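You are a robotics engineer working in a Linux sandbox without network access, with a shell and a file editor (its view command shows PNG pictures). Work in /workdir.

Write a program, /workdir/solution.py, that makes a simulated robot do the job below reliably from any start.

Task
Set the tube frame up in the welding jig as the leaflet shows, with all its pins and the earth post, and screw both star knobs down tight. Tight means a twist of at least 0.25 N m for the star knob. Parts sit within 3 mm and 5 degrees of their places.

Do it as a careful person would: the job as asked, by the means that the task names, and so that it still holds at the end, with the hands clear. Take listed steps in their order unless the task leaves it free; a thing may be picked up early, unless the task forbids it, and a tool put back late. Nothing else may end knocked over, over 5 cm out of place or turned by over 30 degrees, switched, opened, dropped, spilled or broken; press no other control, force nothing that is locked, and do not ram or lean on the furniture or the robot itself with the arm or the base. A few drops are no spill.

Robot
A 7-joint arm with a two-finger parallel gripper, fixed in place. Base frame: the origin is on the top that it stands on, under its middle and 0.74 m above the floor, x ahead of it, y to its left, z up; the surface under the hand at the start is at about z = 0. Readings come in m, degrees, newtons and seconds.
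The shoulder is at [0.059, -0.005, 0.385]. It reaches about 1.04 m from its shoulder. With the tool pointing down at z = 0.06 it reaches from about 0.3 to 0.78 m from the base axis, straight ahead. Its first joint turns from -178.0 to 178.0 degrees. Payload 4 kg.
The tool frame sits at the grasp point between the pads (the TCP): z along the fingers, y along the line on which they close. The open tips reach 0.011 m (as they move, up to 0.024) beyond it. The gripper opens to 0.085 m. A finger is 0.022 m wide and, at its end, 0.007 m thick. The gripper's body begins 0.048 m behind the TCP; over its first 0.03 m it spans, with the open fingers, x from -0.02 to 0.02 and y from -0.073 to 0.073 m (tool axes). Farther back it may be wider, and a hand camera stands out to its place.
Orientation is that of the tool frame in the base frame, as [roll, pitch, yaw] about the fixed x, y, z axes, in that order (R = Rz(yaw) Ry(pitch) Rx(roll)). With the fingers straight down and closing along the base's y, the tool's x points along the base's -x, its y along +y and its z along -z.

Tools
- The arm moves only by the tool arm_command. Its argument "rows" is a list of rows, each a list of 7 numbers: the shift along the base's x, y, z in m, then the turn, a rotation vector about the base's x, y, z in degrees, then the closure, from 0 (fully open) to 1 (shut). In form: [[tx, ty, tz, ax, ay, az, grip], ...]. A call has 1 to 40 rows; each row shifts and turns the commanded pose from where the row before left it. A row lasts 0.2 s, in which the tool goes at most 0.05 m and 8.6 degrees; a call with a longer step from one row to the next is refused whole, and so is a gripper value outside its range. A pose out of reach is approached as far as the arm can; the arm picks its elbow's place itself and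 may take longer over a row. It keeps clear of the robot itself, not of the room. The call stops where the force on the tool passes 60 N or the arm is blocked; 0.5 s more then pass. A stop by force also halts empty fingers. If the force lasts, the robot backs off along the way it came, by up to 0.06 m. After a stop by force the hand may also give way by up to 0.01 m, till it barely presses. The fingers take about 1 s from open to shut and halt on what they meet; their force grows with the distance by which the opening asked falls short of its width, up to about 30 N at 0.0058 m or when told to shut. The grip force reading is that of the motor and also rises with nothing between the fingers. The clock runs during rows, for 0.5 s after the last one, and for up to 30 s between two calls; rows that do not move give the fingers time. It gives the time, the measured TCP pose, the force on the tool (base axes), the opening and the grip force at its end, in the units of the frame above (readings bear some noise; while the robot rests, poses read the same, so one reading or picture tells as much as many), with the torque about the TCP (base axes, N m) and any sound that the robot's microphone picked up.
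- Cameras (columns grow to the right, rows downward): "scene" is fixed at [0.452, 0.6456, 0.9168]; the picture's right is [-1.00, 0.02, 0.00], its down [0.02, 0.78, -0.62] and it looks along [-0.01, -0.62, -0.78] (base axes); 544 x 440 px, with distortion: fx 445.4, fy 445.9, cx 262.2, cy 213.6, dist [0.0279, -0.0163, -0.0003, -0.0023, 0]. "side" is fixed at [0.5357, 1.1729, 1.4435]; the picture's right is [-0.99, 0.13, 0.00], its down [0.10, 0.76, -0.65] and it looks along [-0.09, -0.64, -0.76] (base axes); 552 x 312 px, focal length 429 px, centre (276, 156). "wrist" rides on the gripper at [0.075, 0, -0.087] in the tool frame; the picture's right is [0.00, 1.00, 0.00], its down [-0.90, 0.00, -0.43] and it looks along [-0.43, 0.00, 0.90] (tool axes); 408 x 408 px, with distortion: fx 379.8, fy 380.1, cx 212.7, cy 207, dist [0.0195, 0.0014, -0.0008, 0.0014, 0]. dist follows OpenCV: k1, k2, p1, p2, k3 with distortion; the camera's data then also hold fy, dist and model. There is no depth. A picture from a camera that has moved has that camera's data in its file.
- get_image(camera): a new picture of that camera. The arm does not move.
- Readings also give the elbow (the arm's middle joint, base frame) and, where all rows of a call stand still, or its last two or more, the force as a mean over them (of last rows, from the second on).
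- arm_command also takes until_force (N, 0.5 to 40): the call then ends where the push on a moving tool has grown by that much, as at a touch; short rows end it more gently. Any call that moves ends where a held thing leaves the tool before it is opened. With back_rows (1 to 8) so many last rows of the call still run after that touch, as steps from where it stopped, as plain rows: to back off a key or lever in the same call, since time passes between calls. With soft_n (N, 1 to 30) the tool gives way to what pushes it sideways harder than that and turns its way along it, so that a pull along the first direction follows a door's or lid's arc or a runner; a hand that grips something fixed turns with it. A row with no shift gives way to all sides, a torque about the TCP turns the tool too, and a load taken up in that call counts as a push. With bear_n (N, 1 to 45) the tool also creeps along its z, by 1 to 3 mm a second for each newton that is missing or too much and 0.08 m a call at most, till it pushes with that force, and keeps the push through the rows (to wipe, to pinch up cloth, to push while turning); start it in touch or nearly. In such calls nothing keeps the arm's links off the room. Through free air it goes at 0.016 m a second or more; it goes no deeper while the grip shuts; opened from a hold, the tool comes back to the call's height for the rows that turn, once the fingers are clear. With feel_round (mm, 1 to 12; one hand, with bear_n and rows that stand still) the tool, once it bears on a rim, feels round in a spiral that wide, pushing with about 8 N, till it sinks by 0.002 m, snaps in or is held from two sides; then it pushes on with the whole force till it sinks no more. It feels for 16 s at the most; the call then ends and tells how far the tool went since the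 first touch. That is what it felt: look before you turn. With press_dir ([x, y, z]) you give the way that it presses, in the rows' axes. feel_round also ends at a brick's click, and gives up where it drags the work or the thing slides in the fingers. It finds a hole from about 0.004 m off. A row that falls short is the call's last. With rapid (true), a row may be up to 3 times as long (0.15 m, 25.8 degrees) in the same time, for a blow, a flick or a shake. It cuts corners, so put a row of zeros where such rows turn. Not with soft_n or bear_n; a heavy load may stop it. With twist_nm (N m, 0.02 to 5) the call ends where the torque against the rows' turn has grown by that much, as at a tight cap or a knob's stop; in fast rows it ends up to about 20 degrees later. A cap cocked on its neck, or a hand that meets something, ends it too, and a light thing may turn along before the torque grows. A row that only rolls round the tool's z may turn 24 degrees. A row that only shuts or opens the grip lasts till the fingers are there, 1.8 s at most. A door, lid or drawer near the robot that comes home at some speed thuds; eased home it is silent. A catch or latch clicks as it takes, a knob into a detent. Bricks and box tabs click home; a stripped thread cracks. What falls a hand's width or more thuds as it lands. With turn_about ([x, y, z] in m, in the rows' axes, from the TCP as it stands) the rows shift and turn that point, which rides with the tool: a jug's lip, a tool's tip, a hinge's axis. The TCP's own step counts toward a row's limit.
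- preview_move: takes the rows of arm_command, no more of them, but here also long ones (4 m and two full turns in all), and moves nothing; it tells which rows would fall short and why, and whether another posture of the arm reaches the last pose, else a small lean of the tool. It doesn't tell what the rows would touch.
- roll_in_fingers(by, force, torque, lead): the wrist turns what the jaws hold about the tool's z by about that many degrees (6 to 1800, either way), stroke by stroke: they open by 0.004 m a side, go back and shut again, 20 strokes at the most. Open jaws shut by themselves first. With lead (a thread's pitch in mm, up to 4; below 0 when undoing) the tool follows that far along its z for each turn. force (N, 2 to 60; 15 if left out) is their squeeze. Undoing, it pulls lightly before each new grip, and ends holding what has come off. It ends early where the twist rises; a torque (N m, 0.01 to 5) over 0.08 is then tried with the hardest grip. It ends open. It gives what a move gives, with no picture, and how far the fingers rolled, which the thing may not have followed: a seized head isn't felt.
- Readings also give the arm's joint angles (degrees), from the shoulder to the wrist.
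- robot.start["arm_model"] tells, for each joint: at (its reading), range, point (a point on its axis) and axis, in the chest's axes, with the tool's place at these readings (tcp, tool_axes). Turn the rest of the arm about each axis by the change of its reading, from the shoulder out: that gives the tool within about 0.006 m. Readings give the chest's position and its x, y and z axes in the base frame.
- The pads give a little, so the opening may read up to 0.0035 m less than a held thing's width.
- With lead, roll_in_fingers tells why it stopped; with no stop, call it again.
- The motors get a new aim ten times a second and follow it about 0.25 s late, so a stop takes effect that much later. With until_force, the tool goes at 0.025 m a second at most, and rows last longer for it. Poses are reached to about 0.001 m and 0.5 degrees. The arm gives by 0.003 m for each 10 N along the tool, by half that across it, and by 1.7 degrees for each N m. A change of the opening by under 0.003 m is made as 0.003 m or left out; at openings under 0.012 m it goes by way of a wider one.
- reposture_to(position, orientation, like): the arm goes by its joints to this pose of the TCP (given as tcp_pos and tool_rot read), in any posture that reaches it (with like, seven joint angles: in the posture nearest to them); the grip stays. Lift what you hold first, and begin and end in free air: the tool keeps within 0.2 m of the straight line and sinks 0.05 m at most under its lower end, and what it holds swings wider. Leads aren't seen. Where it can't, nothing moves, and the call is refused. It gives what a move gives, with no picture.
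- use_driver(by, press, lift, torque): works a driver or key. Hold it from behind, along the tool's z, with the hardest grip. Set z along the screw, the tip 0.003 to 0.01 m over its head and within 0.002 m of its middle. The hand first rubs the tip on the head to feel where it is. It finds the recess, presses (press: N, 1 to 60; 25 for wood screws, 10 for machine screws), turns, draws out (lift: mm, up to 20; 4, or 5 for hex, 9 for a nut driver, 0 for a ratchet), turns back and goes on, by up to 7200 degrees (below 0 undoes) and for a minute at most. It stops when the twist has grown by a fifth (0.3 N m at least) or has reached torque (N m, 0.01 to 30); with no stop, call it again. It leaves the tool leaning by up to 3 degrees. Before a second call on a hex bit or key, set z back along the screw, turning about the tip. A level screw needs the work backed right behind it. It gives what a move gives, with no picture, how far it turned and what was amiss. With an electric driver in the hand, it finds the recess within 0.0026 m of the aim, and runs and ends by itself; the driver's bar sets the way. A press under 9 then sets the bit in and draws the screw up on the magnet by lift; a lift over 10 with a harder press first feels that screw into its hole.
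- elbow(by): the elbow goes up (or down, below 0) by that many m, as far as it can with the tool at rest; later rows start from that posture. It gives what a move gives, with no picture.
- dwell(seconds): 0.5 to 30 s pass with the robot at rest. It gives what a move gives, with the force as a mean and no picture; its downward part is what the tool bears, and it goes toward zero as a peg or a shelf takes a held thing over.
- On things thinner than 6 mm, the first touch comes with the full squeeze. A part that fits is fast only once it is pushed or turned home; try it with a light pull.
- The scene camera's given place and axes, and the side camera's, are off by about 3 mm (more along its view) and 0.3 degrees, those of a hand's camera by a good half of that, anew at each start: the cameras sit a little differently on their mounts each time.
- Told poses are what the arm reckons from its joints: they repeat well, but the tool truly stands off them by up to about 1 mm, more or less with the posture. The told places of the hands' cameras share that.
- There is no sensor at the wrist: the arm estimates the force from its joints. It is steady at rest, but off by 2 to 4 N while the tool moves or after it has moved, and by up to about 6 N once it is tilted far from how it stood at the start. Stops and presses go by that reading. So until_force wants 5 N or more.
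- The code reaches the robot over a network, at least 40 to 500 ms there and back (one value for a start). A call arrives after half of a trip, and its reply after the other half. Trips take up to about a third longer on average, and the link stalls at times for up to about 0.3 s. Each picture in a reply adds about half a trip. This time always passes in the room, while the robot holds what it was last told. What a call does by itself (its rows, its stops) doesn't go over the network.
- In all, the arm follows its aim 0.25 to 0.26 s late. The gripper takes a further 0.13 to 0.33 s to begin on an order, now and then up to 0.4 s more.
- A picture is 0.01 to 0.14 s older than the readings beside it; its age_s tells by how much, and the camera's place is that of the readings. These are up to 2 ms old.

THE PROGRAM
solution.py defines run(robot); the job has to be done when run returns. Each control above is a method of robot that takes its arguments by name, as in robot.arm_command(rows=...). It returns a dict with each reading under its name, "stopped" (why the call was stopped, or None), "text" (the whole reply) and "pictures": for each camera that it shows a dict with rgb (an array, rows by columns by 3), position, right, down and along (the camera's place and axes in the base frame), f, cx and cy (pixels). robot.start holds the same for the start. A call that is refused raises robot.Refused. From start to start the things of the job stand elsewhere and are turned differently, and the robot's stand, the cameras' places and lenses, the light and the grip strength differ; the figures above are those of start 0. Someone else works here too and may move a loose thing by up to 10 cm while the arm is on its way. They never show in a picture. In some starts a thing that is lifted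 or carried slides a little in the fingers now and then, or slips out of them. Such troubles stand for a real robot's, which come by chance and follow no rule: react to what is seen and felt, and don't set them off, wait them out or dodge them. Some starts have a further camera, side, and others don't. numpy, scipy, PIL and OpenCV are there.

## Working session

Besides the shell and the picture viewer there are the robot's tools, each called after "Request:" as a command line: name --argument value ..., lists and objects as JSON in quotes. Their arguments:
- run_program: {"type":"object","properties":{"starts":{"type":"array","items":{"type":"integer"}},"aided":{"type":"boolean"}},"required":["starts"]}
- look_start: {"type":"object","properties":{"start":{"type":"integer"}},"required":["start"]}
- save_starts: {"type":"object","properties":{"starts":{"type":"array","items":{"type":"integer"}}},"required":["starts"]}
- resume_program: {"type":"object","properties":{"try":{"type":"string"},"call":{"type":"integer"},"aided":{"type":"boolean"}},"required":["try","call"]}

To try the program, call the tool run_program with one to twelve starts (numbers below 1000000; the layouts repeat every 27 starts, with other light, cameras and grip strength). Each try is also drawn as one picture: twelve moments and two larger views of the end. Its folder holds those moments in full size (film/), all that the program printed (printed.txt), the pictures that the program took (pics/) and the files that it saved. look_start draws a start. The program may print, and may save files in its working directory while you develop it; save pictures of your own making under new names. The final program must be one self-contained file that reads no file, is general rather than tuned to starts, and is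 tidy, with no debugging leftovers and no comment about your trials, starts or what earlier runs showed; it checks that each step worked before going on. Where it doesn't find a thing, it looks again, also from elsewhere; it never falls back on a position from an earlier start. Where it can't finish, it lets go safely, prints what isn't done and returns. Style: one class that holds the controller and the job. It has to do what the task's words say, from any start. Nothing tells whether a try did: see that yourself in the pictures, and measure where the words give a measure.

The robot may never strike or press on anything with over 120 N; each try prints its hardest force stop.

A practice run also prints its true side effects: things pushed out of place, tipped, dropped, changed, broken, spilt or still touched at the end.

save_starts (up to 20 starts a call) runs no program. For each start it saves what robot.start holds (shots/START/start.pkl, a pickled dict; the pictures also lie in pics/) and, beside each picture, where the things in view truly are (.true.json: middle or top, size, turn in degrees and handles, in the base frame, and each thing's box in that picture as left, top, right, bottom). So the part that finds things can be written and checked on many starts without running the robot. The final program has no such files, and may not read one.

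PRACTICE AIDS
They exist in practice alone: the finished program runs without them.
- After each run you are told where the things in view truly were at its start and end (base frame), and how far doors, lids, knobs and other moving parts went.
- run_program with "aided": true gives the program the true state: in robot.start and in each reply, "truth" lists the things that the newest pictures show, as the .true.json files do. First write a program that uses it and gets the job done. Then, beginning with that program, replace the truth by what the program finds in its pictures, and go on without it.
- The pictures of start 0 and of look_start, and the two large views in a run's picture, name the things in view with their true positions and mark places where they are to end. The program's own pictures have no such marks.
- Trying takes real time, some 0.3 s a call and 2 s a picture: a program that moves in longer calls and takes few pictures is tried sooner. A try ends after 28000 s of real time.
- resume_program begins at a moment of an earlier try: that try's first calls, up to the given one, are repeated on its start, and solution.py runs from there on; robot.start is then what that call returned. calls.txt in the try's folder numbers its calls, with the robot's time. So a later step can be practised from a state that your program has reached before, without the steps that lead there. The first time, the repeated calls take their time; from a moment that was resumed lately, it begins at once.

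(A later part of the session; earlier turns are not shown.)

```bash
cd /workdir; cat src/b_body.py src/c_move.py
```

```text
    # ------------------------------------------------------------------ shapes and clearance

    @staticmethod
    def prism(outline, bottom, top, frame=np.eye(4)):
        """The solid over a convex, anticlockwise outline."""
        outline = np.asarray(outline, float)
        along = unit(np.roll(outline, -1, 0) - outline)
        out = np.c_[along[:, 1], -along[:, 0]]
        planes = np.tile([0.0, 0.0, 1.0, -top], (PLANES, 1))
        planes[1] = 0, 0, -1, bottom
        planes[2:2 + len(out)] = np.c_[out, np.zeros(len(out)), -(out * outline).sum(1)]
        return planes @ invert(frame)

    def box(self, low, high, frame=np.eye(4)):
        outline = [low[:2], (high[0], low[1]), high[:2], (low[0], high[1])]
        return self.prism(outline, low[2], high[2], frame)

    def drum(self, radius, bottom, top, frame=np.eye(4)):
        angles = np.arange(PLANES - 2) * 2 * np.pi / (PLANES - 2)
        return self.prism(1.02 * radius * np.c_[np.cos(angles), np.sin(angles)], bottom, top, frame)

    @staticmethod
    def outline(kind):
        """A long part seen from above; a mitred tube has its longer side at +y."""
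        x, y = BLOCKS[kind][:2] / 2
        cut = 2 * y if kind in MITRED else 0
        return np.array([(cut - x, -y), (x - cut, -y), (x, y), (-x, y)])

    def solids(self, kind, frame, girth=max):
        """The solids that a thing consists of; a taper counts with its girth."""
        if kind in PROFILES:
            steps = itertools.pairwise(PROFILES[kind])
            return [self.drum(girth(a[0], b[0]), a[1], b[1], frame) for a, b in steps if b[1] > a[1]]
        if kind in BLOCKS:
            return [self.prism(self.outline(kind), 0, BLOCKS[kind][2], frame)]
        if kind == "unseen":
            return [self.box((-2, 0.15, 0), (2, 2, 0.27), frame)]
        if kind == "leaflet":
            return [self.prism(EASEL, -EASEL_WIDTH / 2, EASEL_WIDTH / 2, frame @ pose(yaw=90, roll=90))]
        x, y, height = JIG_SIZE * (0.5, 0.5, 1)
        tabs = [self.box((-x - 0.018, side - 0.011, -height), (x + 0.018, side + 0.011, 0.009 - height),
                         frame) for side in (-0.09, 0.09)]
        studs = [solid for stud in STUDS for solid in self.solids("stud", frame @ pose(stud))]
        return [self.box((-x, -y, -height), (x, y, 0), frame)] + tabs + studs

    def stand(self):
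        """The robot's own plate, pedestal, column, and its pole with the head."""
        return [self.box((-0.1, -0.137, 0.068), (0.122, 0.213, 0.102)),
                self.drum(0.125, 0, 0.07),
                self.drum(0.052, 0.1, 0.43, pose(self.shoulder[:2])),
                self.drum(0.035, 0.1, 0.92, pose((-0.06, 0.17))),
                self.box((-0.1, 0.105, 0.76), (0.045, 0.235, 0.93))]

    def obstacles(self, without=(), margin_of_doubt=True):
        """All solids known to stand in the way."""
        found = self.stand()
        for thing in self.things:
            if not any(thing is other for other in without):
                grown = (0, 0, 0, thing.doubt if margin_of_doubt else 0)
                found += [solid - grown for solid in self.solids(thing.kind, thing.pose)]
        return np.array(found)

    def furniture(self):
        """The solids that stay where they are."""
        return self.obstacles([thing for thing in self.things if thing.kind not in FURNITURE and not thing.seat], False)

    def airspace(self):
        """The obstacles, and a layer over the table and the jig for things that may have moved there."""
        layers = [self.box((-2, -2, -1), (2, 2, self.level + 0.045))]
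        if self.calibrated:
            layers.append(self.box(JIG_SIZE * (-0.5, -0.5, 0), JIG_SIZE * (0.5, 0.5, 0.9), self.jig.pose))
        return np.vstack([self.obstacles(), layers])

    def skin(self, kind):
        """Points on a part's surface, in its own frame."""
        if kind in PROFILES:
            ring = np.array([heading(angle) for angle in range(0, 360, 30)])
            return np.vstack([ring * radius + UP * z for radius, z in PROFILES[kind]])
        if kind == "jig":
            return np.array(list(itertools.product((-0.5, 0.5), (-0.5, 0.5), (-1, 0)))) * JIG_SIZE
        if kind == "leaflet":
            return np.array([(x, *corner) for x in np.linspace(-0.5, 0.5, 9) * EASEL_WIDTH for corner in EASEL])
        corners = self.outline(kind)
        rim = np.vstack([np.linspace(a, b, int(norm(b - a) / 0.012) + 2)
                         for a, b in zip(corners, np.roll(corners, -1, 0))])
        return np.vstack([np.c_[rim, np.full(len(rim), z)] for z in (0, BLOCKS[kind][2])])

    @staticmethod
    def tip_reach(gap):
        """How far the finger tips stand out beyond the TCP at an opening."""
        return math.sqrt(0.05715 ** 2 - (gap / 2 - 0.0049) ** 2) - 0.0323

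    def hand_balls(self, gap):
        """Balls (x, y, z, radius) in the tool frame that outline the hand and the wrist."""
        tip = self.tip_reach(gap) / MM
        finger = [(x, y, tip - up, 0) for x in (-11, -5.5, 0, 5.5, 11) for y in (0, 7)
                  for up in (0, 6, 12, 20, 28)]
        finger += [(x, y, tip - up, 0) for x in (-7.5, 0, 7.5)
                   for y, up in ((13, 6), (13, 13), (13.5, 20), (15, 27))]
        finger += [(x, y, tip - up, 5) for x in (-10, 0, 10)
                   for y, up in ((3, 39), (12, 38), (24, 46), (3, 52))]
        finger = np.array(finger, float) + (0, gap / 2 / MM, 0, 0)
        middle = (gap / 2 / MM + 20 + 56) / 2
        side = [(x, y, z, 12) for x in (-7, 7) for y, z in ((middle, -52), (56, -76), (24, -68))]
        side = np.vstack([finger, side])
        body = [(x, y, -58, 10) for x in (-10, 10) for y in (-10, 10)]
        body += [(-42, y, z, 16) for y in (-6, 6) for z in (-95, -115)]
        body += [(80, y, -100, 19) for y in (-8, 8)] + [(55, 0, -112, 14)]
        body += [(62, y, -149, 23) for y in (-26, 0, 26)]
        body += [(0, 0, -z, 46) for z in (125, 160, 200, 240, 280, 310)]
        return np.vstack([side, side * (1, -1, 1, 1), np.add(body, (0, 0, 0, 3))]) * MM

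    def load_balls(self, kind, in_hand):
        points = carry(in_hand, self.skin(kind))
        return np.c_[points, np.zeros(len(points))]

    def clearance(self, tools, balls, solids, floor=True):
        """For each tool pose, the least distance of the balls from the solids, table and wall."""
        points = placed(np.reshape(tools, (-1, 4, 4)), balls[:, :3])
        return self.distance(points, balls[:, 3], solids, floor).min(1)

    def distance(self, points, radii, solids, floor=True):
        """Distances up to 0.05 from balls (poses x balls x 3) to solids, table and wall."""
        least = np.full(points.shape[:2], 0.05)
        if floor:
            least = np.minimum(least, points[..., 2] - self.level - radii)
        if self.table is not None:
            off_table = (points @ self.table[2:6, :3].T + self.table[2:6, 3]).max(-1)
            in_own_room = 0.45 - norm(points[..., :2])
            least = np.minimum(least, np.maximum(-off_table, in_own_room) - radii)
        middles = points.mean(1)
        spread = (norm(points - middles[:, None]) + radii).max(1)
        for solid in solids:
            near = (middles @ solid[:, :3].T + solid[:, 3]).max(-1) < spread + 0.05
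            if near.any():
                apart = (solid[:, :3] @ points[near].reshape(-1, 3).T + solid[:, 3:]).max(0)
                least[near] = np.minimum(least[near], apart.reshape(-1, len(radii)) - radii)
        return least

    # ------------------------------------------------------------------ kinematics

    def learn_arm(self):
        start = self.robot.start
        model = start["arm_model"]
        chest = pose(start["chest position"])
        chest[:3, :3] = np.array(start["chest axes"]).T
        self.home = np.array(model["at"])
        self.limits = np.array(model["range"]).T
        self.pivots = carry(chest, model["point"])
        self.axes = unit(np.array(model["axis"]) @ chest[:3, :3].T)
        tool = pose(model["tcp"])
        tool[:3, :3] = Rotation.from_matrix(np.array(model["tool_axes"]).T).as_matrix()
        self.home_tool = chest @ tool
        self.shoulder = np.array([*self.pivots[0, :2], self.pivots[1, 2]])
        joints = [self.shoulder, self.pivots[3], self.pivots[5], self.home_tool[:3, 3]]
        self.links = norm(np.diff(joints, axis=0))

    def forward(self, joints):
        """Tool poses, elbows and wrists for rows of joint angles."""
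        joints = np.atleast_2d(joints)
        chain = np.tile(np.eye(4), (len(joints), 1, 1))
        places = []
        for axis, pivot, turn in zip(self.axes, self.pivots, (joints - self.home).T):
            places.append(chain[:, :3, :3] @ pivot + chain[:, :3, 3])
            step = np.tile(np.eye(4), (len(joints), 1, 1))
            step[:, :3, :3] = Rotation.from_rotvec(turn[:, None] * axis, degrees=True).as_matrix()
            step[:, :3, 3] = pivot - step[:, :3, :3] @ pivot
            chain = chain @ step
        return chain @ self.home_tool, places[3], places[5]

    def in_reach(self, tools):
        """Whether the wrist is neither too near the shoulder nor too far from it."""
        tools = np.asarray(tools)
        span = norm(tools[..., :3, 3] - tools[..., :3, 2] * self.links[2] - self.shoulder)
        return (span > 0.254) & (span < 0.722)

    def postures(self, tool):
        """Joint angles that reach a tool pose, and how awkward each posture is."""
        if not self.in_reach(tool):
            return np.zeros((0, 7)), np.zeros(0)
        upper, fore, hand = self.links
        wrist = tool[:3, 3] - tool[:3, 2] * hand - self.shoulder
        span = norm(wrist)
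        bend = math.acos((span ** 2 - upper ** 2 - fore ** 2) / (2 * upper * fore))
        lift = math.atan2(fore * math.sin(bend), upper + fore * math.cos(bend))
        swivel = np.arange(-48, 49, 6) + 0.01
        aim = Rotation.from_euler("ZY", [math.atan2(wrist[1], wrist[0]), math.acos(wrist[2] / span)])
        arm = (aim * Rotation.from_euler("z", swivel[:, None], degrees=True)
               * Rotation.from_euler("y", -lift))
        rest = ((arm * Rotation.from_euler("y", bend)).inv()
                * Rotation.from_matrix(tool[:3, :3] @ np.diag([-1.0, -1.0, 1.0])))

        def both_ways(turns):
            m = turns.as_matrix()
            angles = np.degrees([np.arctan2(m[:, 1, 2], m[:, 0, 2]), np.arccos(m[:, 2, 2].clip(-1, 1)),
                                 np.arctan2(m[:, 2, 1], -m[:, 2, 0])]).T
            return angles, angles * (1, -1, 1) + (180, 0, 180)

        bends = np.full(len(swivel), math.degrees(bend))
        joints = np.vstack([np.c_[a, bends, b] for a in both_ways(arm) for b in both_ways(rest)])
        joints = wrap(joints * (1, 1, -1, 1, -1, 1, -1))
        spare = np.array([8, 8, 8, 0, 12, 8, 14])
        fine = ((joints > self.limits[0] + spare) & (joints < self.limits[1] - spare)).all(1)
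        fine &= np.abs(joints[:, 2]) < 100
        awkward = ((np.tile(swivel, 4) / 30) ** 2 + (joints[:, 2] / 70) ** 2
                   + (joints[:, 4] / 90) ** 2 + (joints[:, 6] / 125) ** 4
                   + (np.minimum(joints[:, 1] + 8, 0) / 12) ** 2)
        return joints[fine], awkward[fine]

    def arm_clearance(self, joints, solids):
        """The least clearance of upper arm and forearm in each of these postures."""
        _, elbows, wrists = self.forward(joints)
        shares = np.linspace(0, 1, 7)[:, None]
        links = np.concatenate([self.shoulder + (elbows - self.shoulder)[:, None] * shares[3:],
                                elbows[:, None] + (wrists - elbows)[:, None] * shares[1:]], 1)
        radii = np.array([50, 52, 60, 70, 60, 50, 45, 45, 50, 55]) * MM
        return self.distance(links, radii, solids).min(1)

    def easiest(self, tool, near=None, count=1):
        """The best postures for a tool pose that keep the arm off its stand, with their costs."""
        joints, cost = self.postures(tool)
        if len(joints):
            room = self.arm_clearance(joints, self.stand())
            joints, cost = joints[room > 0.012], (cost + 40 * (0.05 - room))[room > 0.012]
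            if near is not None:
                cost = cost + np.abs(joints - near).sum(1) / 150
        order = np.argsort(cost)[:3 * count:3]
        return joints[order], cost[order]

    def moving_balls(self):
        balls = self.hand_balls(self.gap)
        if self.held:
            balls = np.vstack([balls, self.load_balls(self.held.kind, self.held.in_hand)])
        return balls

    def detours(self, here, end, scatter):
        """Postures to go by: over both ends of a way, round the stand, and some at random."""
        stops = []
        for joints in (here, end):
            tool = self.forward(joints)[0][0]
            offset = (tool[:3, 3] - self.shoulder) * (1, 1, 0)
            for rise, share in ((0.07, 0), (0.13, 0.3), (0.2, 1), (0, 0.6)):
                inward = (unit(offset) * 0.42 - offset) * share
                stops += list(self.easiest(shifted(tool, UP * rise + inward), joints, 2)[0])
            stops += list(joints + self.dice.normal(size=(scatter, 7)) * (30, 15, 30, 12, 20, 12, 20))
        for side, spin, (out, height) in itertools.product(range(-150, 91, 30), (here[6], end[6]),
                                                           ((0.3, 0.2), (0.42, 0.22), (0.42, 0.33))):
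            hub = self.shoulder * (1, 1, 0) + heading(side) * out + UP * height
            stops += list(self.easiest(pose(hub, side + spin, roll=180))[0])
        stops = np.array(stops).reshape(-1, 7)
        return stops[((stops > self.limits[0] + 4) & (stops < self.limits[1] - 4)).all(1)]

    def route(self, goal, barred=()):
        """Postures that lead to a tool pose clear of everything, not through the barred ones."""
        balls, solids = self.moving_balls(), self.airspace()
        here = np.array(self.reading["joint angles"])

        def rooms(joints):
            return self.arm_clearance(joints, solids), self.clearance(self.forward(joints)[0], balls, solids)

        def free(a, b):
            steps = np.linspace(a, b, int(np.abs(b - a).max() / 2.5) + 3)
            if any(np.abs(steps[1:] - joints).max(1).min() < 3 for joints in barred):
                return False
            return all(room.min() >= min(wanted, room[0] - 0.001, room[-1] - 0.001)
                       for room, wanted in zip(rooms(steps), (0.008, 0.02)))

        ends, extra = self.easiest(goal, here, 3)
        if not len(ends):
            raise Setback("the place is out of reach")
        if free(here, ends[0]):
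            return [ends[0]]
        for scatter in (0, 60):
            stops = self.detours(here, ends[0], scatter)
            arm, hand = rooms(stops)
            nodes = np.vstack([here, ends, stops[(arm > 0.01) & (hand > 0.02)]])
            costs = np.abs(nodes[:, None] - nodes).max(-1) + 25
            passed = set()
            for _ in range(400):
                lengths, before = dijkstra(costs, indices=0, return_predecessors=True)
                totals = lengths[1:1 + len(ends)] + 60 * extra
                if not np.isfinite(totals.min()):
                    break
                way = [1 + int(np.argmin(totals))]
                while way[0] != 0:
                    way.insert(0, before[way[0]])
                for a, b in itertools.pairwise(way):
                    if (a, b) not in passed and not free(nodes[a], nodes[b]):
                        costs[a, b] = costs[b, a] = np.inf
                        break
                    passed.add((a, b))
                else:
                    return list(nodes[way[1:]])
        raise Setback("no clear way to the place")
    # ------------------------------------------------------------------ moving

    def note(self, reading, aim=None):
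        """Keeps a reading and the commanded pose, and checks the grip. Tells whether the arm followed."""
        self.reading = reading
        self.tool = pose(reading["tcp_pos"], *reading["tool_rot"][::-1])
        self.gap = reading["finger_gap"]
        followed = aim is not None and not reading["stopped"] and norm(aim[:3, 3] - self.tool[:3, 3]) < 0.008
        self.aim = aim if followed else self.tool
        if self.held and not self.spans(self.held.width):
            held, self.held = self.held, None
            self.set_gap(0)
            if self.gap > 0.005:
                self.held, held.width = held, self.gap
            raise Setback("it has slipped")
        return followed

    def spans(self, width):
        return -0.0045 < self.gap - width < 0.002

    def command(self, tools, **options):
        """Moves through some poses, a row for each. Tells whether it got there without a stop."""
        aim, rows = self.aim, []
        for tool in tools:
            shift, turn = np.round(tool[:3, 3] - aim[:3, 3], 4), np.round(turn_between(aim, tool), 1)
            aim = stepped(aim, shift, turn)
            rows.append(np.r_[shift, turn, self.closure].tolist())
        try:
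            reading = self.robot.arm_command(rows=rows, **options)
        except self.robot.Refused as refusal:
            raise Setback(f"a move was refused: {refusal}") from None
        return self.note(reading, aim)

    def line(self, *goals, step=0.02, **options):
        """Moves in straight lines through some poses, with a short rest at each."""
        tools = []
        for here, goal in itertools.pairwise((self.aim, *goals)):
            shift, turn = goal[:3, 3] - here[:3, 3], turn_between(here, goal)
            count = min(40 // len(goals) - 1, math.ceil(max(norm(shift) / step, norm(turn) / 5, 1)))
            tools += [stepped(here, shift * share, turn * share) for share in np.arange(1, count + 1) / count] + [goal]
        return self.command(tools, **options)

    def feel_to(self, *goals, force=8):
        """Moves slowly through some poses, ending at a touch. Tells whether there was none."""
        return self.line(*goals, step=0.005, until_force=force)

    def travel(self, goal):
        """Goes to a pose in free air, by the joints, round whatever stands in the way."""
        barred = []
        while len(barred) < 6:
            here = np.array(self.reading["joint angles"])
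            stops = []
            for stop in self.route(goal, barred[2:]):
                count = math.ceil(max(np.abs(stop - here) / (60, 60, 60, 60, 90, 60, 360)))
                stops += list(np.linspace(here, stop, max(count, 1) + 1)[1:])
                here = stop
            for tool, stop in zip(list(self.forward(stops)[0][:-1]) + [goal], stops):
                if not self.repose(tool, stop):
                    barred.append(stop)
                    if len(barred) <= 2 and self.glide(tool, stop) and tool is goal:
                        return
                    break
            else:
                return
        raise Setback("the arm found no way to the place")

    def glide(self, tool, joints):
        """The tool's path of one stretch of a way, with the posture left to the arm."""
        tools = [*self.forward(np.linspace(self.reading["joint angles"], joints, 6)[1:-1])[0], tool]
        return all(self.line(goal) for goal in tools) and norm(turn_between(self.tool, tool)) < 2

    def repose(self, tool, joints):
        """One stretch of a way by the joints. Tells whether the robot took it."""
        angles = Rotation.from_matrix(tool[:3, :3]).as_euler("xyz", degrees=True)
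        try:
            reading = self.robot.reposture_to(position=tool[:3, 3].tolist(), orientation=angles.tolist(),
                                              like=joints.tolist())
        except self.robot.Refused:
            return False
        self.note(reading, tool)
        if reading["stopped"]:
            raise Setback(f"the arm was stopped: {reading['stopped']}")
        return True

    def set_gap(self, gap):
        self.closure = min(1.0, max(0.0, 1 - gap / FULL_GAP))
        self.command([self.aim])
```

```bash
cd /workdir; cat src/g_plan.py
```

```text
    # ------------------------------------------------------------------ planning

    def base_of(self, thing):
        """The level frame under the middle of a resting thing."""
        return thing.pose @ invert(self.resting(thing.kind, thing.attitude))

    @staticmethod
    def likewise(kind, attitude):
        """The turns about the vertical after which a resting part is the same to the fingers."""
        if kind in MITRED or attitude in TOPPLED:
            return [0]
        if kind == "knob":
            return np.arange(LOBES) * 360 / LOBES
        return range(0, 360, 15 if kind in PROFILES else 180)

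    @staticmethod
    def spins(kind, attitude):
        """The turns about its own axis with which a part may be set down."""
        return range(0, 360, 15) if kind in PROFILES and attitude not in TOPPLED else [0]

    def grip_pose(self, width, low, yaw, tilt):
        """The tool's pose over a part's base; a tilt above 0 raises the camera's side."""
        corner = -np.clip(tilt / 5, -9, 9) * MM
        rise = (0.011 - abs(corner)) * math.sin(math.radians(abs(tilt)))
        return pose((0, 0, low + rise), yaw, -tilt, 180) @ pose((-corner, 0, -self.tip_reach(width)))

    def grips(self, kind, attitude):
        """Ways to grip a resting part, the liked ones first. A lying one may be taken by its ends."""
        if (kind, attitude) in self.known:
            return self.known[kind, attitude]
        width, places, lows = GRIPS[kind, attitude]
        holds = [(0.25 * ((rank + 1) // 2) + 0.8 * depth, width * MM, place, 0, low, yaw)
                 for (rank, place), (depth, low), yaw in itertools.product(enumerate(places), enumerate(lows), (0, 180))]
        if attitude == "lying" and kind in PROFILES:
            holds += [(1.5 + abs(aside) / 10, PROFILES[kind][-1, 1], 0, aside, 7, yaw)
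                      for aside in (0, 5, -5) for yaw in (90, 270)]
        own, found = self.solids(kind, self.resting(kind, attitude)), []
        for (cost, width, place, aside, low, yaw), tilt in itertools.product(holds, TILTS):
            tool = pose((place * MM, aside * MM)) @ self.grip_pose(width, low * MM, yaw, tilt)
            body = self.hand_balls(width + 0.008)
            end_unseen = kind in ("short", "cross") and place * tool[0, 0] <= 0
            cost += (tilt / 22) ** 2 + 0.3 * (tilt != 0) + 0.01 * max(-tilt, 0) + end_unseen
            if abs(tilt) < 20 or self.clearance(tool, body[body[:, 3] > 0], own, False)[0] > 0:
                found.append(Record(cost=cost, width=width, tool=tool, place=place, yaw=yaw, tilt=tilt))
        self.known[kind, attitude] = sorted(found, key=lambda grip: grip.cost)
        return self.known[kind, attitude]

    def strain(self, *tools):
        """How awkward the arm is at the worst of some tool poses."""
        worst = 0
        for tool in tools:
            key = tool.round(3).tobytes()
            if key not in self.known and worst < np.inf:
                self.known[key] = min(self.easiest(tool)[1], default=np.inf)
            worst = max(worst, self.known.get(key, np.inf))
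        return worst

    def way_in(self, tools, costs, width, margins, solids, bound=np.inf, plumb=True):
        """The cheapest of some tool poses that the hand can come to, straight down or along its fingers.

        Returns its cost, its index and the opening that there is room for, or None.
        """
        tools, costs = np.array(tools), np.array(costs, float)
        paths = np.repeat(tools[:, None], 7, 1)
        backs = np.tile(UP, (len(tools), 1)) if plumb else -tools[:, :3, 2]
        paths[..., :3, 3] += backs[:, None] * HOVER * np.array([0, 0.08, 0.18, 0.3, 0.47, 0.7, 1])[:, None]
        options = np.nonzero(self.in_reach(paths).all(1) & (costs < bound))[0]
        if len(options):
            options = options[self.clearance(tools[options], self.hand_balls(width), []) > 0.001]
        hands, best = [self.hand_balls(width + 2 * margin * MM) for margin in margins], None
        if len(options):
            options = options[self.clearance(tools[options], hands[-1], solids, False) > -0.003]
        for index in options:
            if costs[index] >= bound:
                continue
            cost = costs[index] + self.strain(*paths[index, ::6]) / 2
            for rank, margin in enumerate(margins):
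                if cost + 0.3 * rank ** 1.5 < bound:
                    room = self.clearance(paths[index], hands[rank], solids, False).min()
                    total = cost + 0.3 * rank ** 1.5 + 300 * max(0, 0.006 - room)
                    if room > 0.0005 and total < bound:
                        best, bound = Record(cost=total, index=index, opening=width + 2 * margin * MM), total
        return best

    def way_out(self, thing, tool, width):
        """Tool poses that take a gripped part up from where it rests, round any overhang, or None."""
        rack = [other for other in self.things if thing.racked and other.kind == "rack"]
        solids = self.obstacles([thing] + rack, False)
        balls = np.vstack([self.hand_balls(width), self.load_balls(thing.kind, invert(tool) @ thing.pose)])
        first, back = UP * (SHANK + 0.003 if thing.racked else 0.003), -0.06 * tool[:3, 2]
        outward = bearing(thing.pose[:3, 3] - self.shoulder)
        ways = [[], [first, first + back]]
        ways += [[first + UP * rise, first + UP * rise + heading(outward + side) * length]
                 for length in (0.03, 0.06, 0.09, 0.12) for rise in (0.029, 0.001) for side in (0, 30, -30, 60, -60, 90, -90)]
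        for way in ways:
            corners = [UP * 0.003, *way, (way or [UP])[-1] * (1, 1, 0) + UP * HOVER]
            path = [shifted(tool, shift) for a, b in itertools.pairwise(corners) for shift in np.linspace(a, b, 14 // len(corners) + 4)]
            if self.in_reach(path).all():
                room = self.clearance(path, balls, solids, False)
                if room.min() >= min(room[0] - 0.0005, 0.005) and self.strain(path[-1]) < np.inf:
                    return [shifted(tool, shift) for shift in corners[1:]]
        return None

    def plan_pick(self, thing, grip):
        """The best way to come to a grip on a part and to lift it, or None."""
        key = thing.pose.tobytes(), grip.tool.tobytes()
        if key not in self.picks:
            tools = [self.base_of(thing) @ pose(yaw=turn) @ grip.tool for turn in self.likewise(thing.kind, thing.attitude)]
            pick = self.way_in(tools, [grip.cost] * len(tools), grip.width, (9, 6, 4, 2.5), self.obstacles([thing]), plumb=False)
            if pick is not None:
                pick.tool = tools[pick.index]
                pick.lift = self.way_out(thing, pick.tool, grip.width)
            self.picks[key] = pick if pick and pick.lift else None
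        return self.picks[key]

    def plan_move(self, thing, goals, bound=np.inf, fits=lambda grip: True):
        """The cheapest way to bring a part to one of some goals, given as cost and pose, or None."""
        solids, rest, best = self.obstacles([thing]), self.resting(thing.kind, thing.attitude), None
        extras, frames = [np.array(column) for column in zip(*goals)]
        for grip in filter(fits, self.grips(thing.kind, thing.attitude)):
            if grip.cost >= bound:
                break
            in_hand = invert(grip.tool) @ rest
            tools = frames @ invert(in_hand)
            if self.clearance(tools, self.hand_balls(grip.width), []).max() <= 0.001:
                continue
            pick = self.plan_pick(thing, grip)
            place = pick and self.way_in(tools, pick.cost + extras, grip.width, (4, 2.5), solids, bound)
            if place:
                bound = place.cost
                best = Record(cost=bound, thing=thing, tool=pick.tool, width=grip.width, opening=pick.opening, lift=pick.lift,
                              in_hand=in_hand, goal=frames[place.index], release=place.opening, seat=None, slide=None)
        return best

    def knob_grip(self, tilt):
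        width, _, (low,) = GRIPS["knob", "upright"]
        return self.grip_pose(width * MM, low * MM, 0, tilt)

    def plan_stroke(self, seated):
        """The longest stroke that the arm can turn a seated knob by: first pose, angle, hand's tilt."""
        balls, solids = self.hand_balls(KNOB_GAP + 0.002), self.obstacles()
        outward = bearing(seated[:3, 3] - self.shoulder)
        for (lobes, tilt), middle in itertools.product(((5, 0), (3, 0), (2, -10), (2, -17), (1, -17)), (0, 40, -40)):
            sweep, grip = lobes * 360 / LOBES, self.knob_grip(tilt)
            knobs = [pose(seated[:3, 3], outward + middle + turn)
                     for turn in np.linspace(sweep / 2, -sweep / 2, 3 * lobes + 1)]
            tools = [knob @ grip for knob in knobs]
            if self.strain(*tools, shifted(tools[0], UP * HOVER)) < np.inf and self.clearance(tools, balls, solids).min() > 0.003:
                return knobs[0], sweep, tilt
        raise Setback("there is no room to turn it")

    def plan_seating(self, thing, seat, bound=np.inf):
        """A way to bring a part straight to its seat. A pin may be let go a little above it."""
        if thing.attitude != "upright":
            return None
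        seated, sweep = self.jig.pose @ seat.pose, None
        if thing.kind == "knob":
            first, sweep, tilt = self.plan_stroke(seated)
            plan = self.plan_move(thing, [(0, first)], bound, lambda grip: (grip.yaw, grip.tilt) == (0, tilt))
        elif thing.kind in PROFILES:
            plan = self.plan_move(thing, [(0.4 * drop, shifted(seated @ pose(yaw=turn), UP * drop * MM))
                                          for drop in (0, 3, 6, 9) for turn in range(0, 360, 15)], bound)
        else:
            goals = [(0, seated @ pose(yaw=turn)) for turn in self.likewise(thing.kind, "upright")]
            plan = self.plan_move(thing, goals, bound, lambda grip: thing.kind != "bar" or grip.place == 0)
        if plan is not None:
            plan.seat, plan.attitude, plan.sweep = seat, "upright", sweep
        return plan

    def free_spots(self, thing, attitude):
        """The part as it might rest at clear, handy spots of the table, the best first."""
        cells = self.grid(self.jig.pose, (-0.9, -0.7), (0.9, 0.7), 0.03, self.level).reshape(-1, 3)
        reach = norm((cells - self.shoulder)[:, :2])
        cells = cells[self.on_table(cells, 0.07) & (reach > 0.3) & (reach < 0.66)]
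        solids, skin = self.obstacles([thing]), self.skin(thing.kind)
        rest = self.resting(thing.kind, attitude)
        found = []
        for turn in (0, 45, -45, 90, -90, 180) if attitude in TOPPLED or thing.kind in BLOCKS else (0,):
            frames = np.array([pose(cell, bearing(cell - self.shoulder) + 180 + turn) @ rest for cell in cells])
            balls = np.vstack([np.c_[skin[::3], np.zeros(len(skin[::3]))], (*skin.mean(0), 0.05)])
            room = np.min([self.clearance(frames + pose(UP * rise) - np.eye(4), balls, solids, False)
                           for rise in (0, 0.06)], 0)
            costs = 40 * (0.05 - room) + 3 * norm(cells - thing.pose[:3, 3]) + abs(turn) / 200
            found += [(cost, frame) for cost, frame in zip(costs[room > 0], frames[room > 0])]
        spots = []
        for _, frame in sorted(found, key=lambda entry: entry[0]):
            if sum(norm(frame[:3, 3] - spot.pose[:3, 3]) < 0.09 for spot in spots) < 2 and len(spots) < 14:
                spots.append(Record(**{**vars(thing), "attitude": attitude, "pose": frame, "racked": False, "astray": False}))
        return spots

    def plan_shift(self, thing, attitude, seat=None, depth=3):
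        """A way to set a part down on the table; with a seat, so that it can be taken on from there."""
        if not any(self.plan_pick(thing, grip) for grip in self.grips(thing.kind, thing.attitude)):
            return None
        for spot in self.free_spots(thing, attitude):
            plan = self.plan_move(thing, [(0, spot.pose @ pose(yaw=turn)) for turn in self.spins(thing.kind, attitude)])
            if plan is None:
                continue
            plan.attitude = attitude
            if seat is None:
                return plan
            known = self.things
            self.things = [spot if other is thing else other for other in known]
            onward = self.plan_seating(spot, seat) or self.plan_turning(spot, seat, depth - 1)
            self.things = known
            if onward is not None:
                plan.cost += onward.cost + 2
                return plan
        return None

    def plan_turning(self, thing, seat=None, depth=2):
        """A way to bring a part up to a quarter turn nearer to upright."""
        if thing.attitude == "upright" or depth < 1:
            return None
        if thing.kind in BLOCKS:
            return self.plan_tipping(thing)
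        return self.plan_shift(thing, "upright" if thing.attitude in TOPPLED else "lying", seat, depth)

    def plan_tipping(self, thing):
        """A way to set a long part on one of its edges, leaning so far that it tips over when let go."""
        half, rest = ATTITUDES[thing.kind][thing.attitude][3] * MM, self.resting(thing.kind, thing.attitude)
        leans = [pose((0, side * half), roll=-side * TIPPING) @ pose((0, -side * half)) @ rest for side in (1, -1)]
        plan = self.plan_move(thing, [(rank / 4, self.base_of(spot) @ pose(yaw=turn) @ lean)
                                      for rank, spot in enumerate(self.free_spots(thing, thing.attitude))
                                      for lean in leans for turn in (0, 180)] or [(np.inf, thing.pose)])
        if plan is not None:
            plan.attitude = None
        return plan

    def plan_clearing(self, thing):
        """A way to move the nearest loose part that crowds a part."""
        points = carry(thing.pose, self.skin(thing.kind))[None]
        others = [other for other in self.things if other.kind in PARTS and other.seat is None and other is not thing]
        gaps = [self.distance(points, np.zeros(points.shape[1]), self.solids(other.kind, other.pose), False).min()
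                for other in others]
        plans = (self.plan_shift(others[index], others[index].attitude) for index in np.argsort(gaps) if gaps[index] < 0.045)
        return next(filter(None, plans), None)

    def plan_drag(self, thing):
        """A way to draw a part out of a tight or far place, under the shut finger tips."""
        load, skin = self.load_balls(thing.kind, np.eye(4)), carry(thing.pose, self.skin(thing.kind))
        top = pose(skin[skin[:, 2] > skin[:, 2].max() - 0.003].mean(0))
        solids, slides = self.obstacles([thing], False), []
        beside = [solid for solid in solids if solid[0, 2] < 0.99 or -solid[0, 3] > skin[:, 2].min() + 0.004]
        for length, side in itertools.product((0.01, 0.02, 0.03, 0.05, 0.08, 0.12), range(0, 360, 15)):
            path = np.array([shifted(thing.pose, shift) for shift in np.linspace(0, heading(side) * length, 6)])
            room = self.clearance(path, load, beside, False)
            ease = np.minimum(room, 0.035) - (norm((path[:, :3, 3] - self.shoulder)[:, :2]) - 0.7).clip(0, None) / 2
            if room.min() > min(room[0] - 0.0005, 0.015) and ease[-1] > ease[0] + 0.005:
                slides.append((ease[-1] - length / 20, heading(side) * length))
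        for _, slide in sorted(slides, key=lambda entry: -entry[0])[:12]:
            for tilt, yaw in itertools.product(TILTS[:15], range(0, 360, 30)):
                tool = top @ self.grip_pose(0, 0, yaw + bearing(thing.pose[:, 0]), tilt)
                path = [shifted(tool, slide * share + UP * rise) for share in (0, 0.5, 1) for rise in (0, 0.03, HOVER)]
                if self.clearance(path, self.hand_balls(0), solids).min() > 0.002 and self.strain(*path[::2]) < 6:
                    return Record(cost=0, thing=thing, tool=tool, opening=0.02, lift=[], seat=None, slide=slide)
        return None

    def plan_onward(self, parts, seat):
        """The best move that brings one of some parts to a seat, or to a better start for that; or None."""
        best = None
        for part in sorted(parts, key=lambda part: norm(part.pose[:3, 3] - self.jig.pose[:3, 3])):
            if best is None or best.cost > 1.5:
                best = self.plan_seating(part, seat, best.cost - 0.2 if best else 12) or best
        for part in parts:
            if best is None or best.cost > 4 and best.seat:
                other = self.plan_turning(part, seat) or self.plan_shift(part, part.attitude, seat)
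                if other is not None and (best is None or other.cost < best.cost):
                    best = other
        return best

    def plan(self, seat):
        """The next move: stray parts go back to the table first, the latest of them in the leaflet ahead."""
        self.picks, best = {}, None
        kinds = [other.kind for other in self.seats]
        parts = sorted((thing for thing in self.things if thing.astray), key=lambda thing: -kinds.index(thing.kind))
        for part in parts:
            best = best or self.plan_turning(part) or self.plan_shift(part, part.attitude)
        if not parts:
            parts = [thing for thing in self.things if thing.kind == seat.kind and thing.seat is None]
            best = self.plan_onward(parts, seat)
        for part in parts:
            best = best or self.plan_clearing(part) or self.plan_drag(part)
        if best is None:
            raise Setback("found no way to grip it" if parts else "it was not found")
        return best
```

```bash
cd /workdir; cat src/h_handle.py
```

```text
    # ------------------------------------------------------------------ handling parts

    def approach(self, plan):
        """Goes to just over a part and fits the plan to a last look. Tells whether the plan holds."""
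        before = plan.thing.pose
        self.set_gap(plan.opening)
        self.travel(plan.tool @ pose((0, 0, -HOVER)))
        as_known = self.relocate(plan.thing, self.snap())
        change = plan.thing.pose @ invert(before)
        plan.tool, plan.lift = change @ plan.tool, [change @ tool for tool in plan.lift]
        return as_known

    def drag(self, plan):
        """Draws a part along the table under the shut finger tips, then looks where it has got to."""
        self.set_gap(0)
        self.line(plan.tool @ pose((0, 0, -0.03)))
        self.feel_to(shifted(plan.tool, UP * 0.004), shifted(plan.tool, -UP * 0.004))
        self.line(self.aim, shifted(self.aim, plan.slide), step=0.002, bear_n=12, press_dir=(-UP).tolist())
        self.rise()
        self.set_gap(FULL_GAP)
        self.forget(plan.thing)
        self.look_again(plan.tool[:3, 3])

    def pick(self, plan):
        """Comes down on a part, grips it and lifts it."""
        self.line(plan.tool @ pose((0, 0, -0.06)))
        if not self.feel_to(plan.tool):
            raise Setback("the fingers met something on the way down")
        in_hand = self.centred(invert(self.tool) @ plan.tool @ plan.in_hand, plan.in_hand)
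        self.set_gap(0)
        askew = 0.002 <= self.gap - plan.width < 0.012
        if not (askew or self.spans(plan.width)):
            raise Setback("the fingers did not get hold of it")
        self.forget(plan.thing)
        self.held = Record(kind=plan.thing.kind, in_hand=in_hand, width=self.gap if askew else plan.width)
        for tool in plan.lift:
            self.line(tool, step=0.015)
        if askew:
            self.held.in_hand = pose(roll=15) @ in_hand
            raise Setback("it sits askew between the fingers")

    @staticmethod
    def centred(in_hand, planned):
        """A part's pose in the hand once the pads have squared and centred it."""
        off = twist_of(in_hand @ invert(planned))
        return twisted(off * (1, 0, 1, 0, 1, 0)) @ planned

    def check_hold(self, view):
        """Measures how the held part sits between the fingers, where it may have slid down or swung."""
        held, down = self.held, -view.tool[2, :3]
        pads = view.tool @ pose((0, 0, self.tip_reach(self.gap) - 0.007), pitch=bearing(down[[2, 0]]))
        slips = np.array(list(itertools.product(range(-6, 7), range(-2, 13), range(-24, 25, 2))))
        on_pads = invert(pads) @ view.tool @ held.in_hand
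        swung = {turn: pads @ pose(pitch=turn) @ on_pads for turn in set(slips[:, 2])}
        frames = [shifted(swung[turn], pads[:3, :3] @ (x, 0, z) * MM) for x, z, turn in slips]
        odds = np.abs(slips) @ (0.012, 0.003, 0.004)
        best = np.argmax(self.likeness(held.kind, frames, [view], held=True, like=swung[0]) - odds)
        across = pads[:3, 0] * slips[best, 0] * MM
        expected = shifted(frames[best], -across * (norm(across) < 0.0025))
        loose = leeway(0.7, 0.3, 1, 0.1, 1, 0.1, invert(expected) @ pads)
        frame = self.fit(held.kind, frames[best], [view], loose, held=True, reaches=(2, 1.5, 1, 1), expected=expected)
        held.in_hand = invert(view.tool) @ frame

    def jig_in(self, view):
        """The jig's pose as one close view shows it, which takes out the arm's own errors there."""
        before = [thing for thing in self.things if thing.seat is not None]
        solids = [solid - (0, 0, 0, 0.002) for thing in before for solid in self.solids(thing.kind, thing.pose)]
        if self.held:
            solids += [solid - (0, 0, 0, 0.002) for solid in self.solids(self.held.kind, view.tool @ self.held.in_hand)]
        arm = leeway(0.7, 0.7, 0.7, 0.05, 0.05, 0.15, invert(self.jig.pose) @ view.tool)
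        return self.fit("jig", self.jig.pose, [view], arm, solids)

    def put(self, plan):
        """Carries the held part to its goal and lets go of it there."""
        for _ in range(2):
            self.travel(shifted(plan.goal @ invert(self.held.in_hand), UP * HOVER))
            self.line(shifted(plan.goal @ invert(self.held.in_hand), UP * PEEK))
            view = self.snap()
            self.check_hold(view)
            if plan.seat is None:
                self.feel_to(shifted(plan.goal @ invert(self.held.in_hand), -UP * 0.002))
                break
            goal = self.jig_in(view) @ invert(self.jig.pose) @ plan.goal
            if self.enter(plan, goal):
                break
            self.rise()
        else:
            raise Setback("it does not go into its place")
        kind, self.held = self.held.kind, None
        if plan.seat is not None and kind == "knob":
            self.fill(plan.seat)
            self.screw(plan.seat, goal @ invert(plan.in_hand), goal[:3, 3], plan.sweep)
        self.set_gap(plan.release)
        if plan.attitude is None:
            self.line(self.aim @ pose((0, 0, -0.04)), step=0.004)
        self.rise()
        if plan.attitude is None:
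            self.set_gap(FULL_GAP)
            self.look_again(plan.goal[:3, 3])
        elif plan.seat is None:
            self.things.append(new_thing(kind, plan.goal, plan.attitude, 0.0015))

    def fill(self, seat):
        self.things.append(new_thing(seat.kind, self.jig.pose @ seat.pose))
        self.things[-1].seat = seat
        seat.loose, seat.turned = seat.kind == "knob", 0

    def filled(self, seat):
        """The part in a seat, or None."""
        return next((thing for thing in self.things if thing.seat is seat), None)

    def rise(self):
        self.line(shifted(self.aim, UP * HOVER))

    def enter(self, plan, goal):
        """Feels the held part into its seat. Tells whether it went in."""
        held, seated = self.held, self.jig.pose @ plan.seat.pose

        def height():
            return carry(self.tool @ held.in_hand, self.skin(held.kind))[self.skin(held.kind)[:, 2] == 0, 2].max() - seated[2, 3]

        tools = [goal @ pose(np.multiply(offset, MM), pitch=pitch) @ invert(held.in_hand)
                 for *offset, pitch in ENTRIES[held.kind]]
        self.line(tools[0])
        lag = (self.aim[:3, :3] - self.tool[:3, :3]) @ held.in_hand[:3, 3]
        self.feel_to(*[shifted(tool, lag) for tool in tools], force=20)
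        if held.kind == "knob":
            return self.catch_thread(goal[:3, 3], plan.sweep)
        if held.kind not in TUBES and height() > goal[2, 3] - seated[2, 3] + 0.006:
            self.command([self.aim] * 2, bear_n=15, feel_round=4, press_dir=(-UP).tolist())
        return height() < (0.005 if held.kind in TUBES else 0.012)

    def swing(self, axis, angle, step=8.0, lead=0.0, **options):
        """Turns the tool clockwise about the vertical through a point, going down by a lead each turn."""
        count = math.ceil(abs(angle) / step)
        return self.command([pose(axis - UP * lead * turn / 360, -turn) @ pose(-axis) @ self.aim
                             for turn in np.arange(1, count + 1) * angle / count], **options)

    def catch_thread(self, axis, sweep):
        """Turns a knob on its stud's end under a light push, then pulls to feel whether it holds."""
        self.swing(axis, sweep, lead=PITCH, twist_nm=0.6)
        rest = shifted(self.aim, UP * (self.tool[2, 3] - self.aim[2, 3]))
        self.line(shifted(rest, UP * 0.003))
        caught = self.tool[2, 3] < rest[2, 3] + 0.0015
        self.line(rest)
        return caught

    def screw(self, seat, start, axis, sweep):
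        """Screws a knob down in strokes from a tool pose, till it is down on its bar and tight.

        The twist is read from how far the wrist lags behind its aim.
        """
        def resists():
            self.swing(axis, 5, step=1)
            return turn_between(self.aim, self.tool)[2] > TIGHTENING * WRIST_GIVE

        needed = 360 * THREAD / PITCH
        for _ in range(math.ceil(1.5 * needed / sweep)):
            stroke = (bearing(start[:, 0]) - bearing(self.aim[:, 0]) + 30) % 360 - 30
            seat.turned += max(stroke, 20)
            self.set_gap(KNOB_GAP)
            self.swing(axis, -stroke)
            self.line(shifted(start, UP * max(0, THREAD - PITCH * seat.turned / 360)))
            self.set_gap(0)
            self.swing(axis, sweep - 5, lead=PITCH, twist_nm=0.5)
            if resists() and resists():
                seat.loose = seat.turned + sweep < 0.8 * needed
                break
        if seat.loose:
            raise Setback("it does not screw down")

    def tighten(self, seat):
        """Comes down on a knob that already sits on its stud and screws it down."""
        first, sweep, tilt = self.plan_stroke(self.jig.pose @ seat.pose)
        start = first @ self.knob_grip(tilt)
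        self.set_gap(KNOB_GAP)
        self.travel(shifted(start, UP * HOVER))
        change = self.jig_in(self.snap()) @ invert(self.jig.pose)
        self.screw(seat, change @ start, carry(change, first[:3, 3]), sweep)
        self.set_gap(KNOB_GAP)
        self.rise()

    def cocked(self, kind, seated, views):
        """The score of the best fit of a long part that is held up over its seat, at one end or at both."""
        half = BLOCKS[kind][0] / 2
        bases = [seated @ pose((0, 0, (left + right) / 2), pitch=math.degrees((left - right) / 2 / half))
                 for left, right in itertools.product((0, 0.016, 0.024), repeat=2) if left or right]
        return max(self.settle(kind, "upright", base, views).score for base in bases)

    def check_seat(self, seat, views, felt):
        """Notes the part that some views show in a seat or beside it. One that was felt home needs less proof.

        A shut mitre hardly shows, but it keeps its two tubes from lying far off lengthwise.
        """
        seated, block = self.jig_in(views[0]) @ seat.pose, seat.kind in BLOCKS
        jointed = seat.kind in MITRED and any(other.kind == "short" and (other is seat or self.filled(other)) for other in self.seats)
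        seen = self.settle(seat.kind, "upright", seated, views, 0.024 if block and not jointed else 0.006)
        rival = None if felt else self.rival(seen, views)
        needed = max(0.33 if felt else 0.45, rival.score - 0.03 if rival else 0,
                     self.cocked(seat.kind, seated, views) - 0.04 if block else 0)
        news = [self.novelty(view, COLOURS.get(seat.kind, NEUTRAL)) for view in views]
        absent = self.agreement(seen.pose[None], self.top_view(seat.kind, "upright")[0], views, news)[0] < -0.5 * len(views)
        if absent or seen.score < needed:
            return
        along, across, *_, turn = np.abs(twist_of(invert(seated) @ seen.pose))
        slack = 0.0026 if block else 0.0015
        if along < (0.0045 if jointed else slack) and across < slack and (turn < math.radians(3) or not block):
            self.fill(seat)
        elif block and seen.score > 0.5:
            seen.astray = True
            self.things.append(seen)

    def recheck(self, seat, views):
        """Checks the tubes, or the unclamped bars, that a mishap may have knocked and that look different now."""
        clamped = [other.pose[0, 3] for other in self.seats if other.kind == "knob" and self.filled(other)]
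        for other in self.seats:
            exposed = other.kind in TUBES if seat.kind in TUBES else other.kind == "bar" and other.pose[0, 3] not in clamped
            if exposed and other is not seat and (thing := self.filled(other)):
                self.forget(thing)
                then = self.settle(thing.kind, "upright", thing.pose, self.references)
                if self.likeness(thing.kind, then.pose, views, self.furniture())[0] > then.score - 0.06:
                    self.things.append(thing)
                else:
                    self.check_seat(other, views, False)

    def all_in_order(self):
        return not self.missing(PARTS) and not any(thing.astray for thing in self.things)

    def inspect(self, seat, felt):
        """Looks whether a seat is filled and, after a setback there, whether the parts round it still lie right."""
        self.set_gap(FULL_GAP)
        views = self.revisit(self.references)
        if not views:
            raise Setback("found no place to look from")
        vacant = [other for other in self.seats if not self.filled(other)]
        for other in vacant:
            likely = other is seat or other.kind == seat.kind in MITRED
            if likely and other.kind in self.missing(PARTS) and other.kind != "knob":
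                self.check_seat(other, views, felt and other is seat)
        if any(other.setbacks for other in [seat, *vacant]) and self.all_in_order():
            self.recheck(seat, views)
        if self.all_in_order() and len(views) == len(self.references):
            self.references = views
            for view in views:
                view.before, view.things = None, list(self.things)
        return views

    def set_down(self):
        """Lowers the held part where it is till it touches, and lets go of it."""
        self.feel_to(shifted(self.aim, UP * (self.level - self.aim[2, 3])))
        self.held = None
        self.set_gap(self.gap + 0.008)
        self.rise()

    def park(self):
        """Sets the held part down on a clear spot of the table."""
        held = self.held
        thing = new_thing(held.kind, self.tool @ held.in_hand)
        for drop, attitude in itertools.product((0, 0.006, 0.02), ATTITUDES[held.kind]):
            spots = self.free_spots(thing, attitude)
            goals = [(rank / 4, shifted(spot.pose, UP * drop) @ pose(yaw=turn)) for rank, spot in enumerate(spots)
                     for turn in self.spins(held.kind, attitude)]
            place = goals and self.way_in([goal @ invert(held.in_hand) for _, goal in goals], [cost for cost, _ in goals],
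                                          held.width, (4, 2.5), self.obstacles())
            if place:
                return self.put(Record(goal=goals[place.index][1], release=place.opening, seat=None, attitude=attitude))
        return self.set_down()

    def free_hand(self):
        """Sets down what the hand holds, and takes the hand up and away from what it may touch."""
        if not self.held:
            self.set_gap(max(self.gap + 0.006 * (self.closure == 1), 0.03))
        if self.tool[2, 3] < self.level + 0.125:
            self.line(self.aim @ pose((0, 0, -0.04)) if not self.held else self.aim)
            self.line(shifted(self.aim, UP * max(0, self.level + 0.14 - self.aim[2, 3])))
        if self.held:
            self.park()
        self.set_gap(FULL_GAP)

    def recover(self, seat):
        """Frees the hand after a setback and looks what has become of the things, ever more widely."""
        place = self.tool[:3, 3]
        self.free_hand()
        self.look_again(place)
        views = self.inspect(seat, False)
        if self.missing(PARTS):
            self.search(place, views)
        for thing, stud in itertools.product(self.things, self.seats):
            on_stud = carry(invert(self.jig.pose @ stud.pose), self.middle(thing) - UP * 0.02)
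            if thing.astray and (thing.kind, thing.attitude, stud.kind) == ("knob", "upright", "knob") and norm(on_stud * (3, 3, 1)) < 0.012:
                self.forget(thing)
                self.fill(stud)
```

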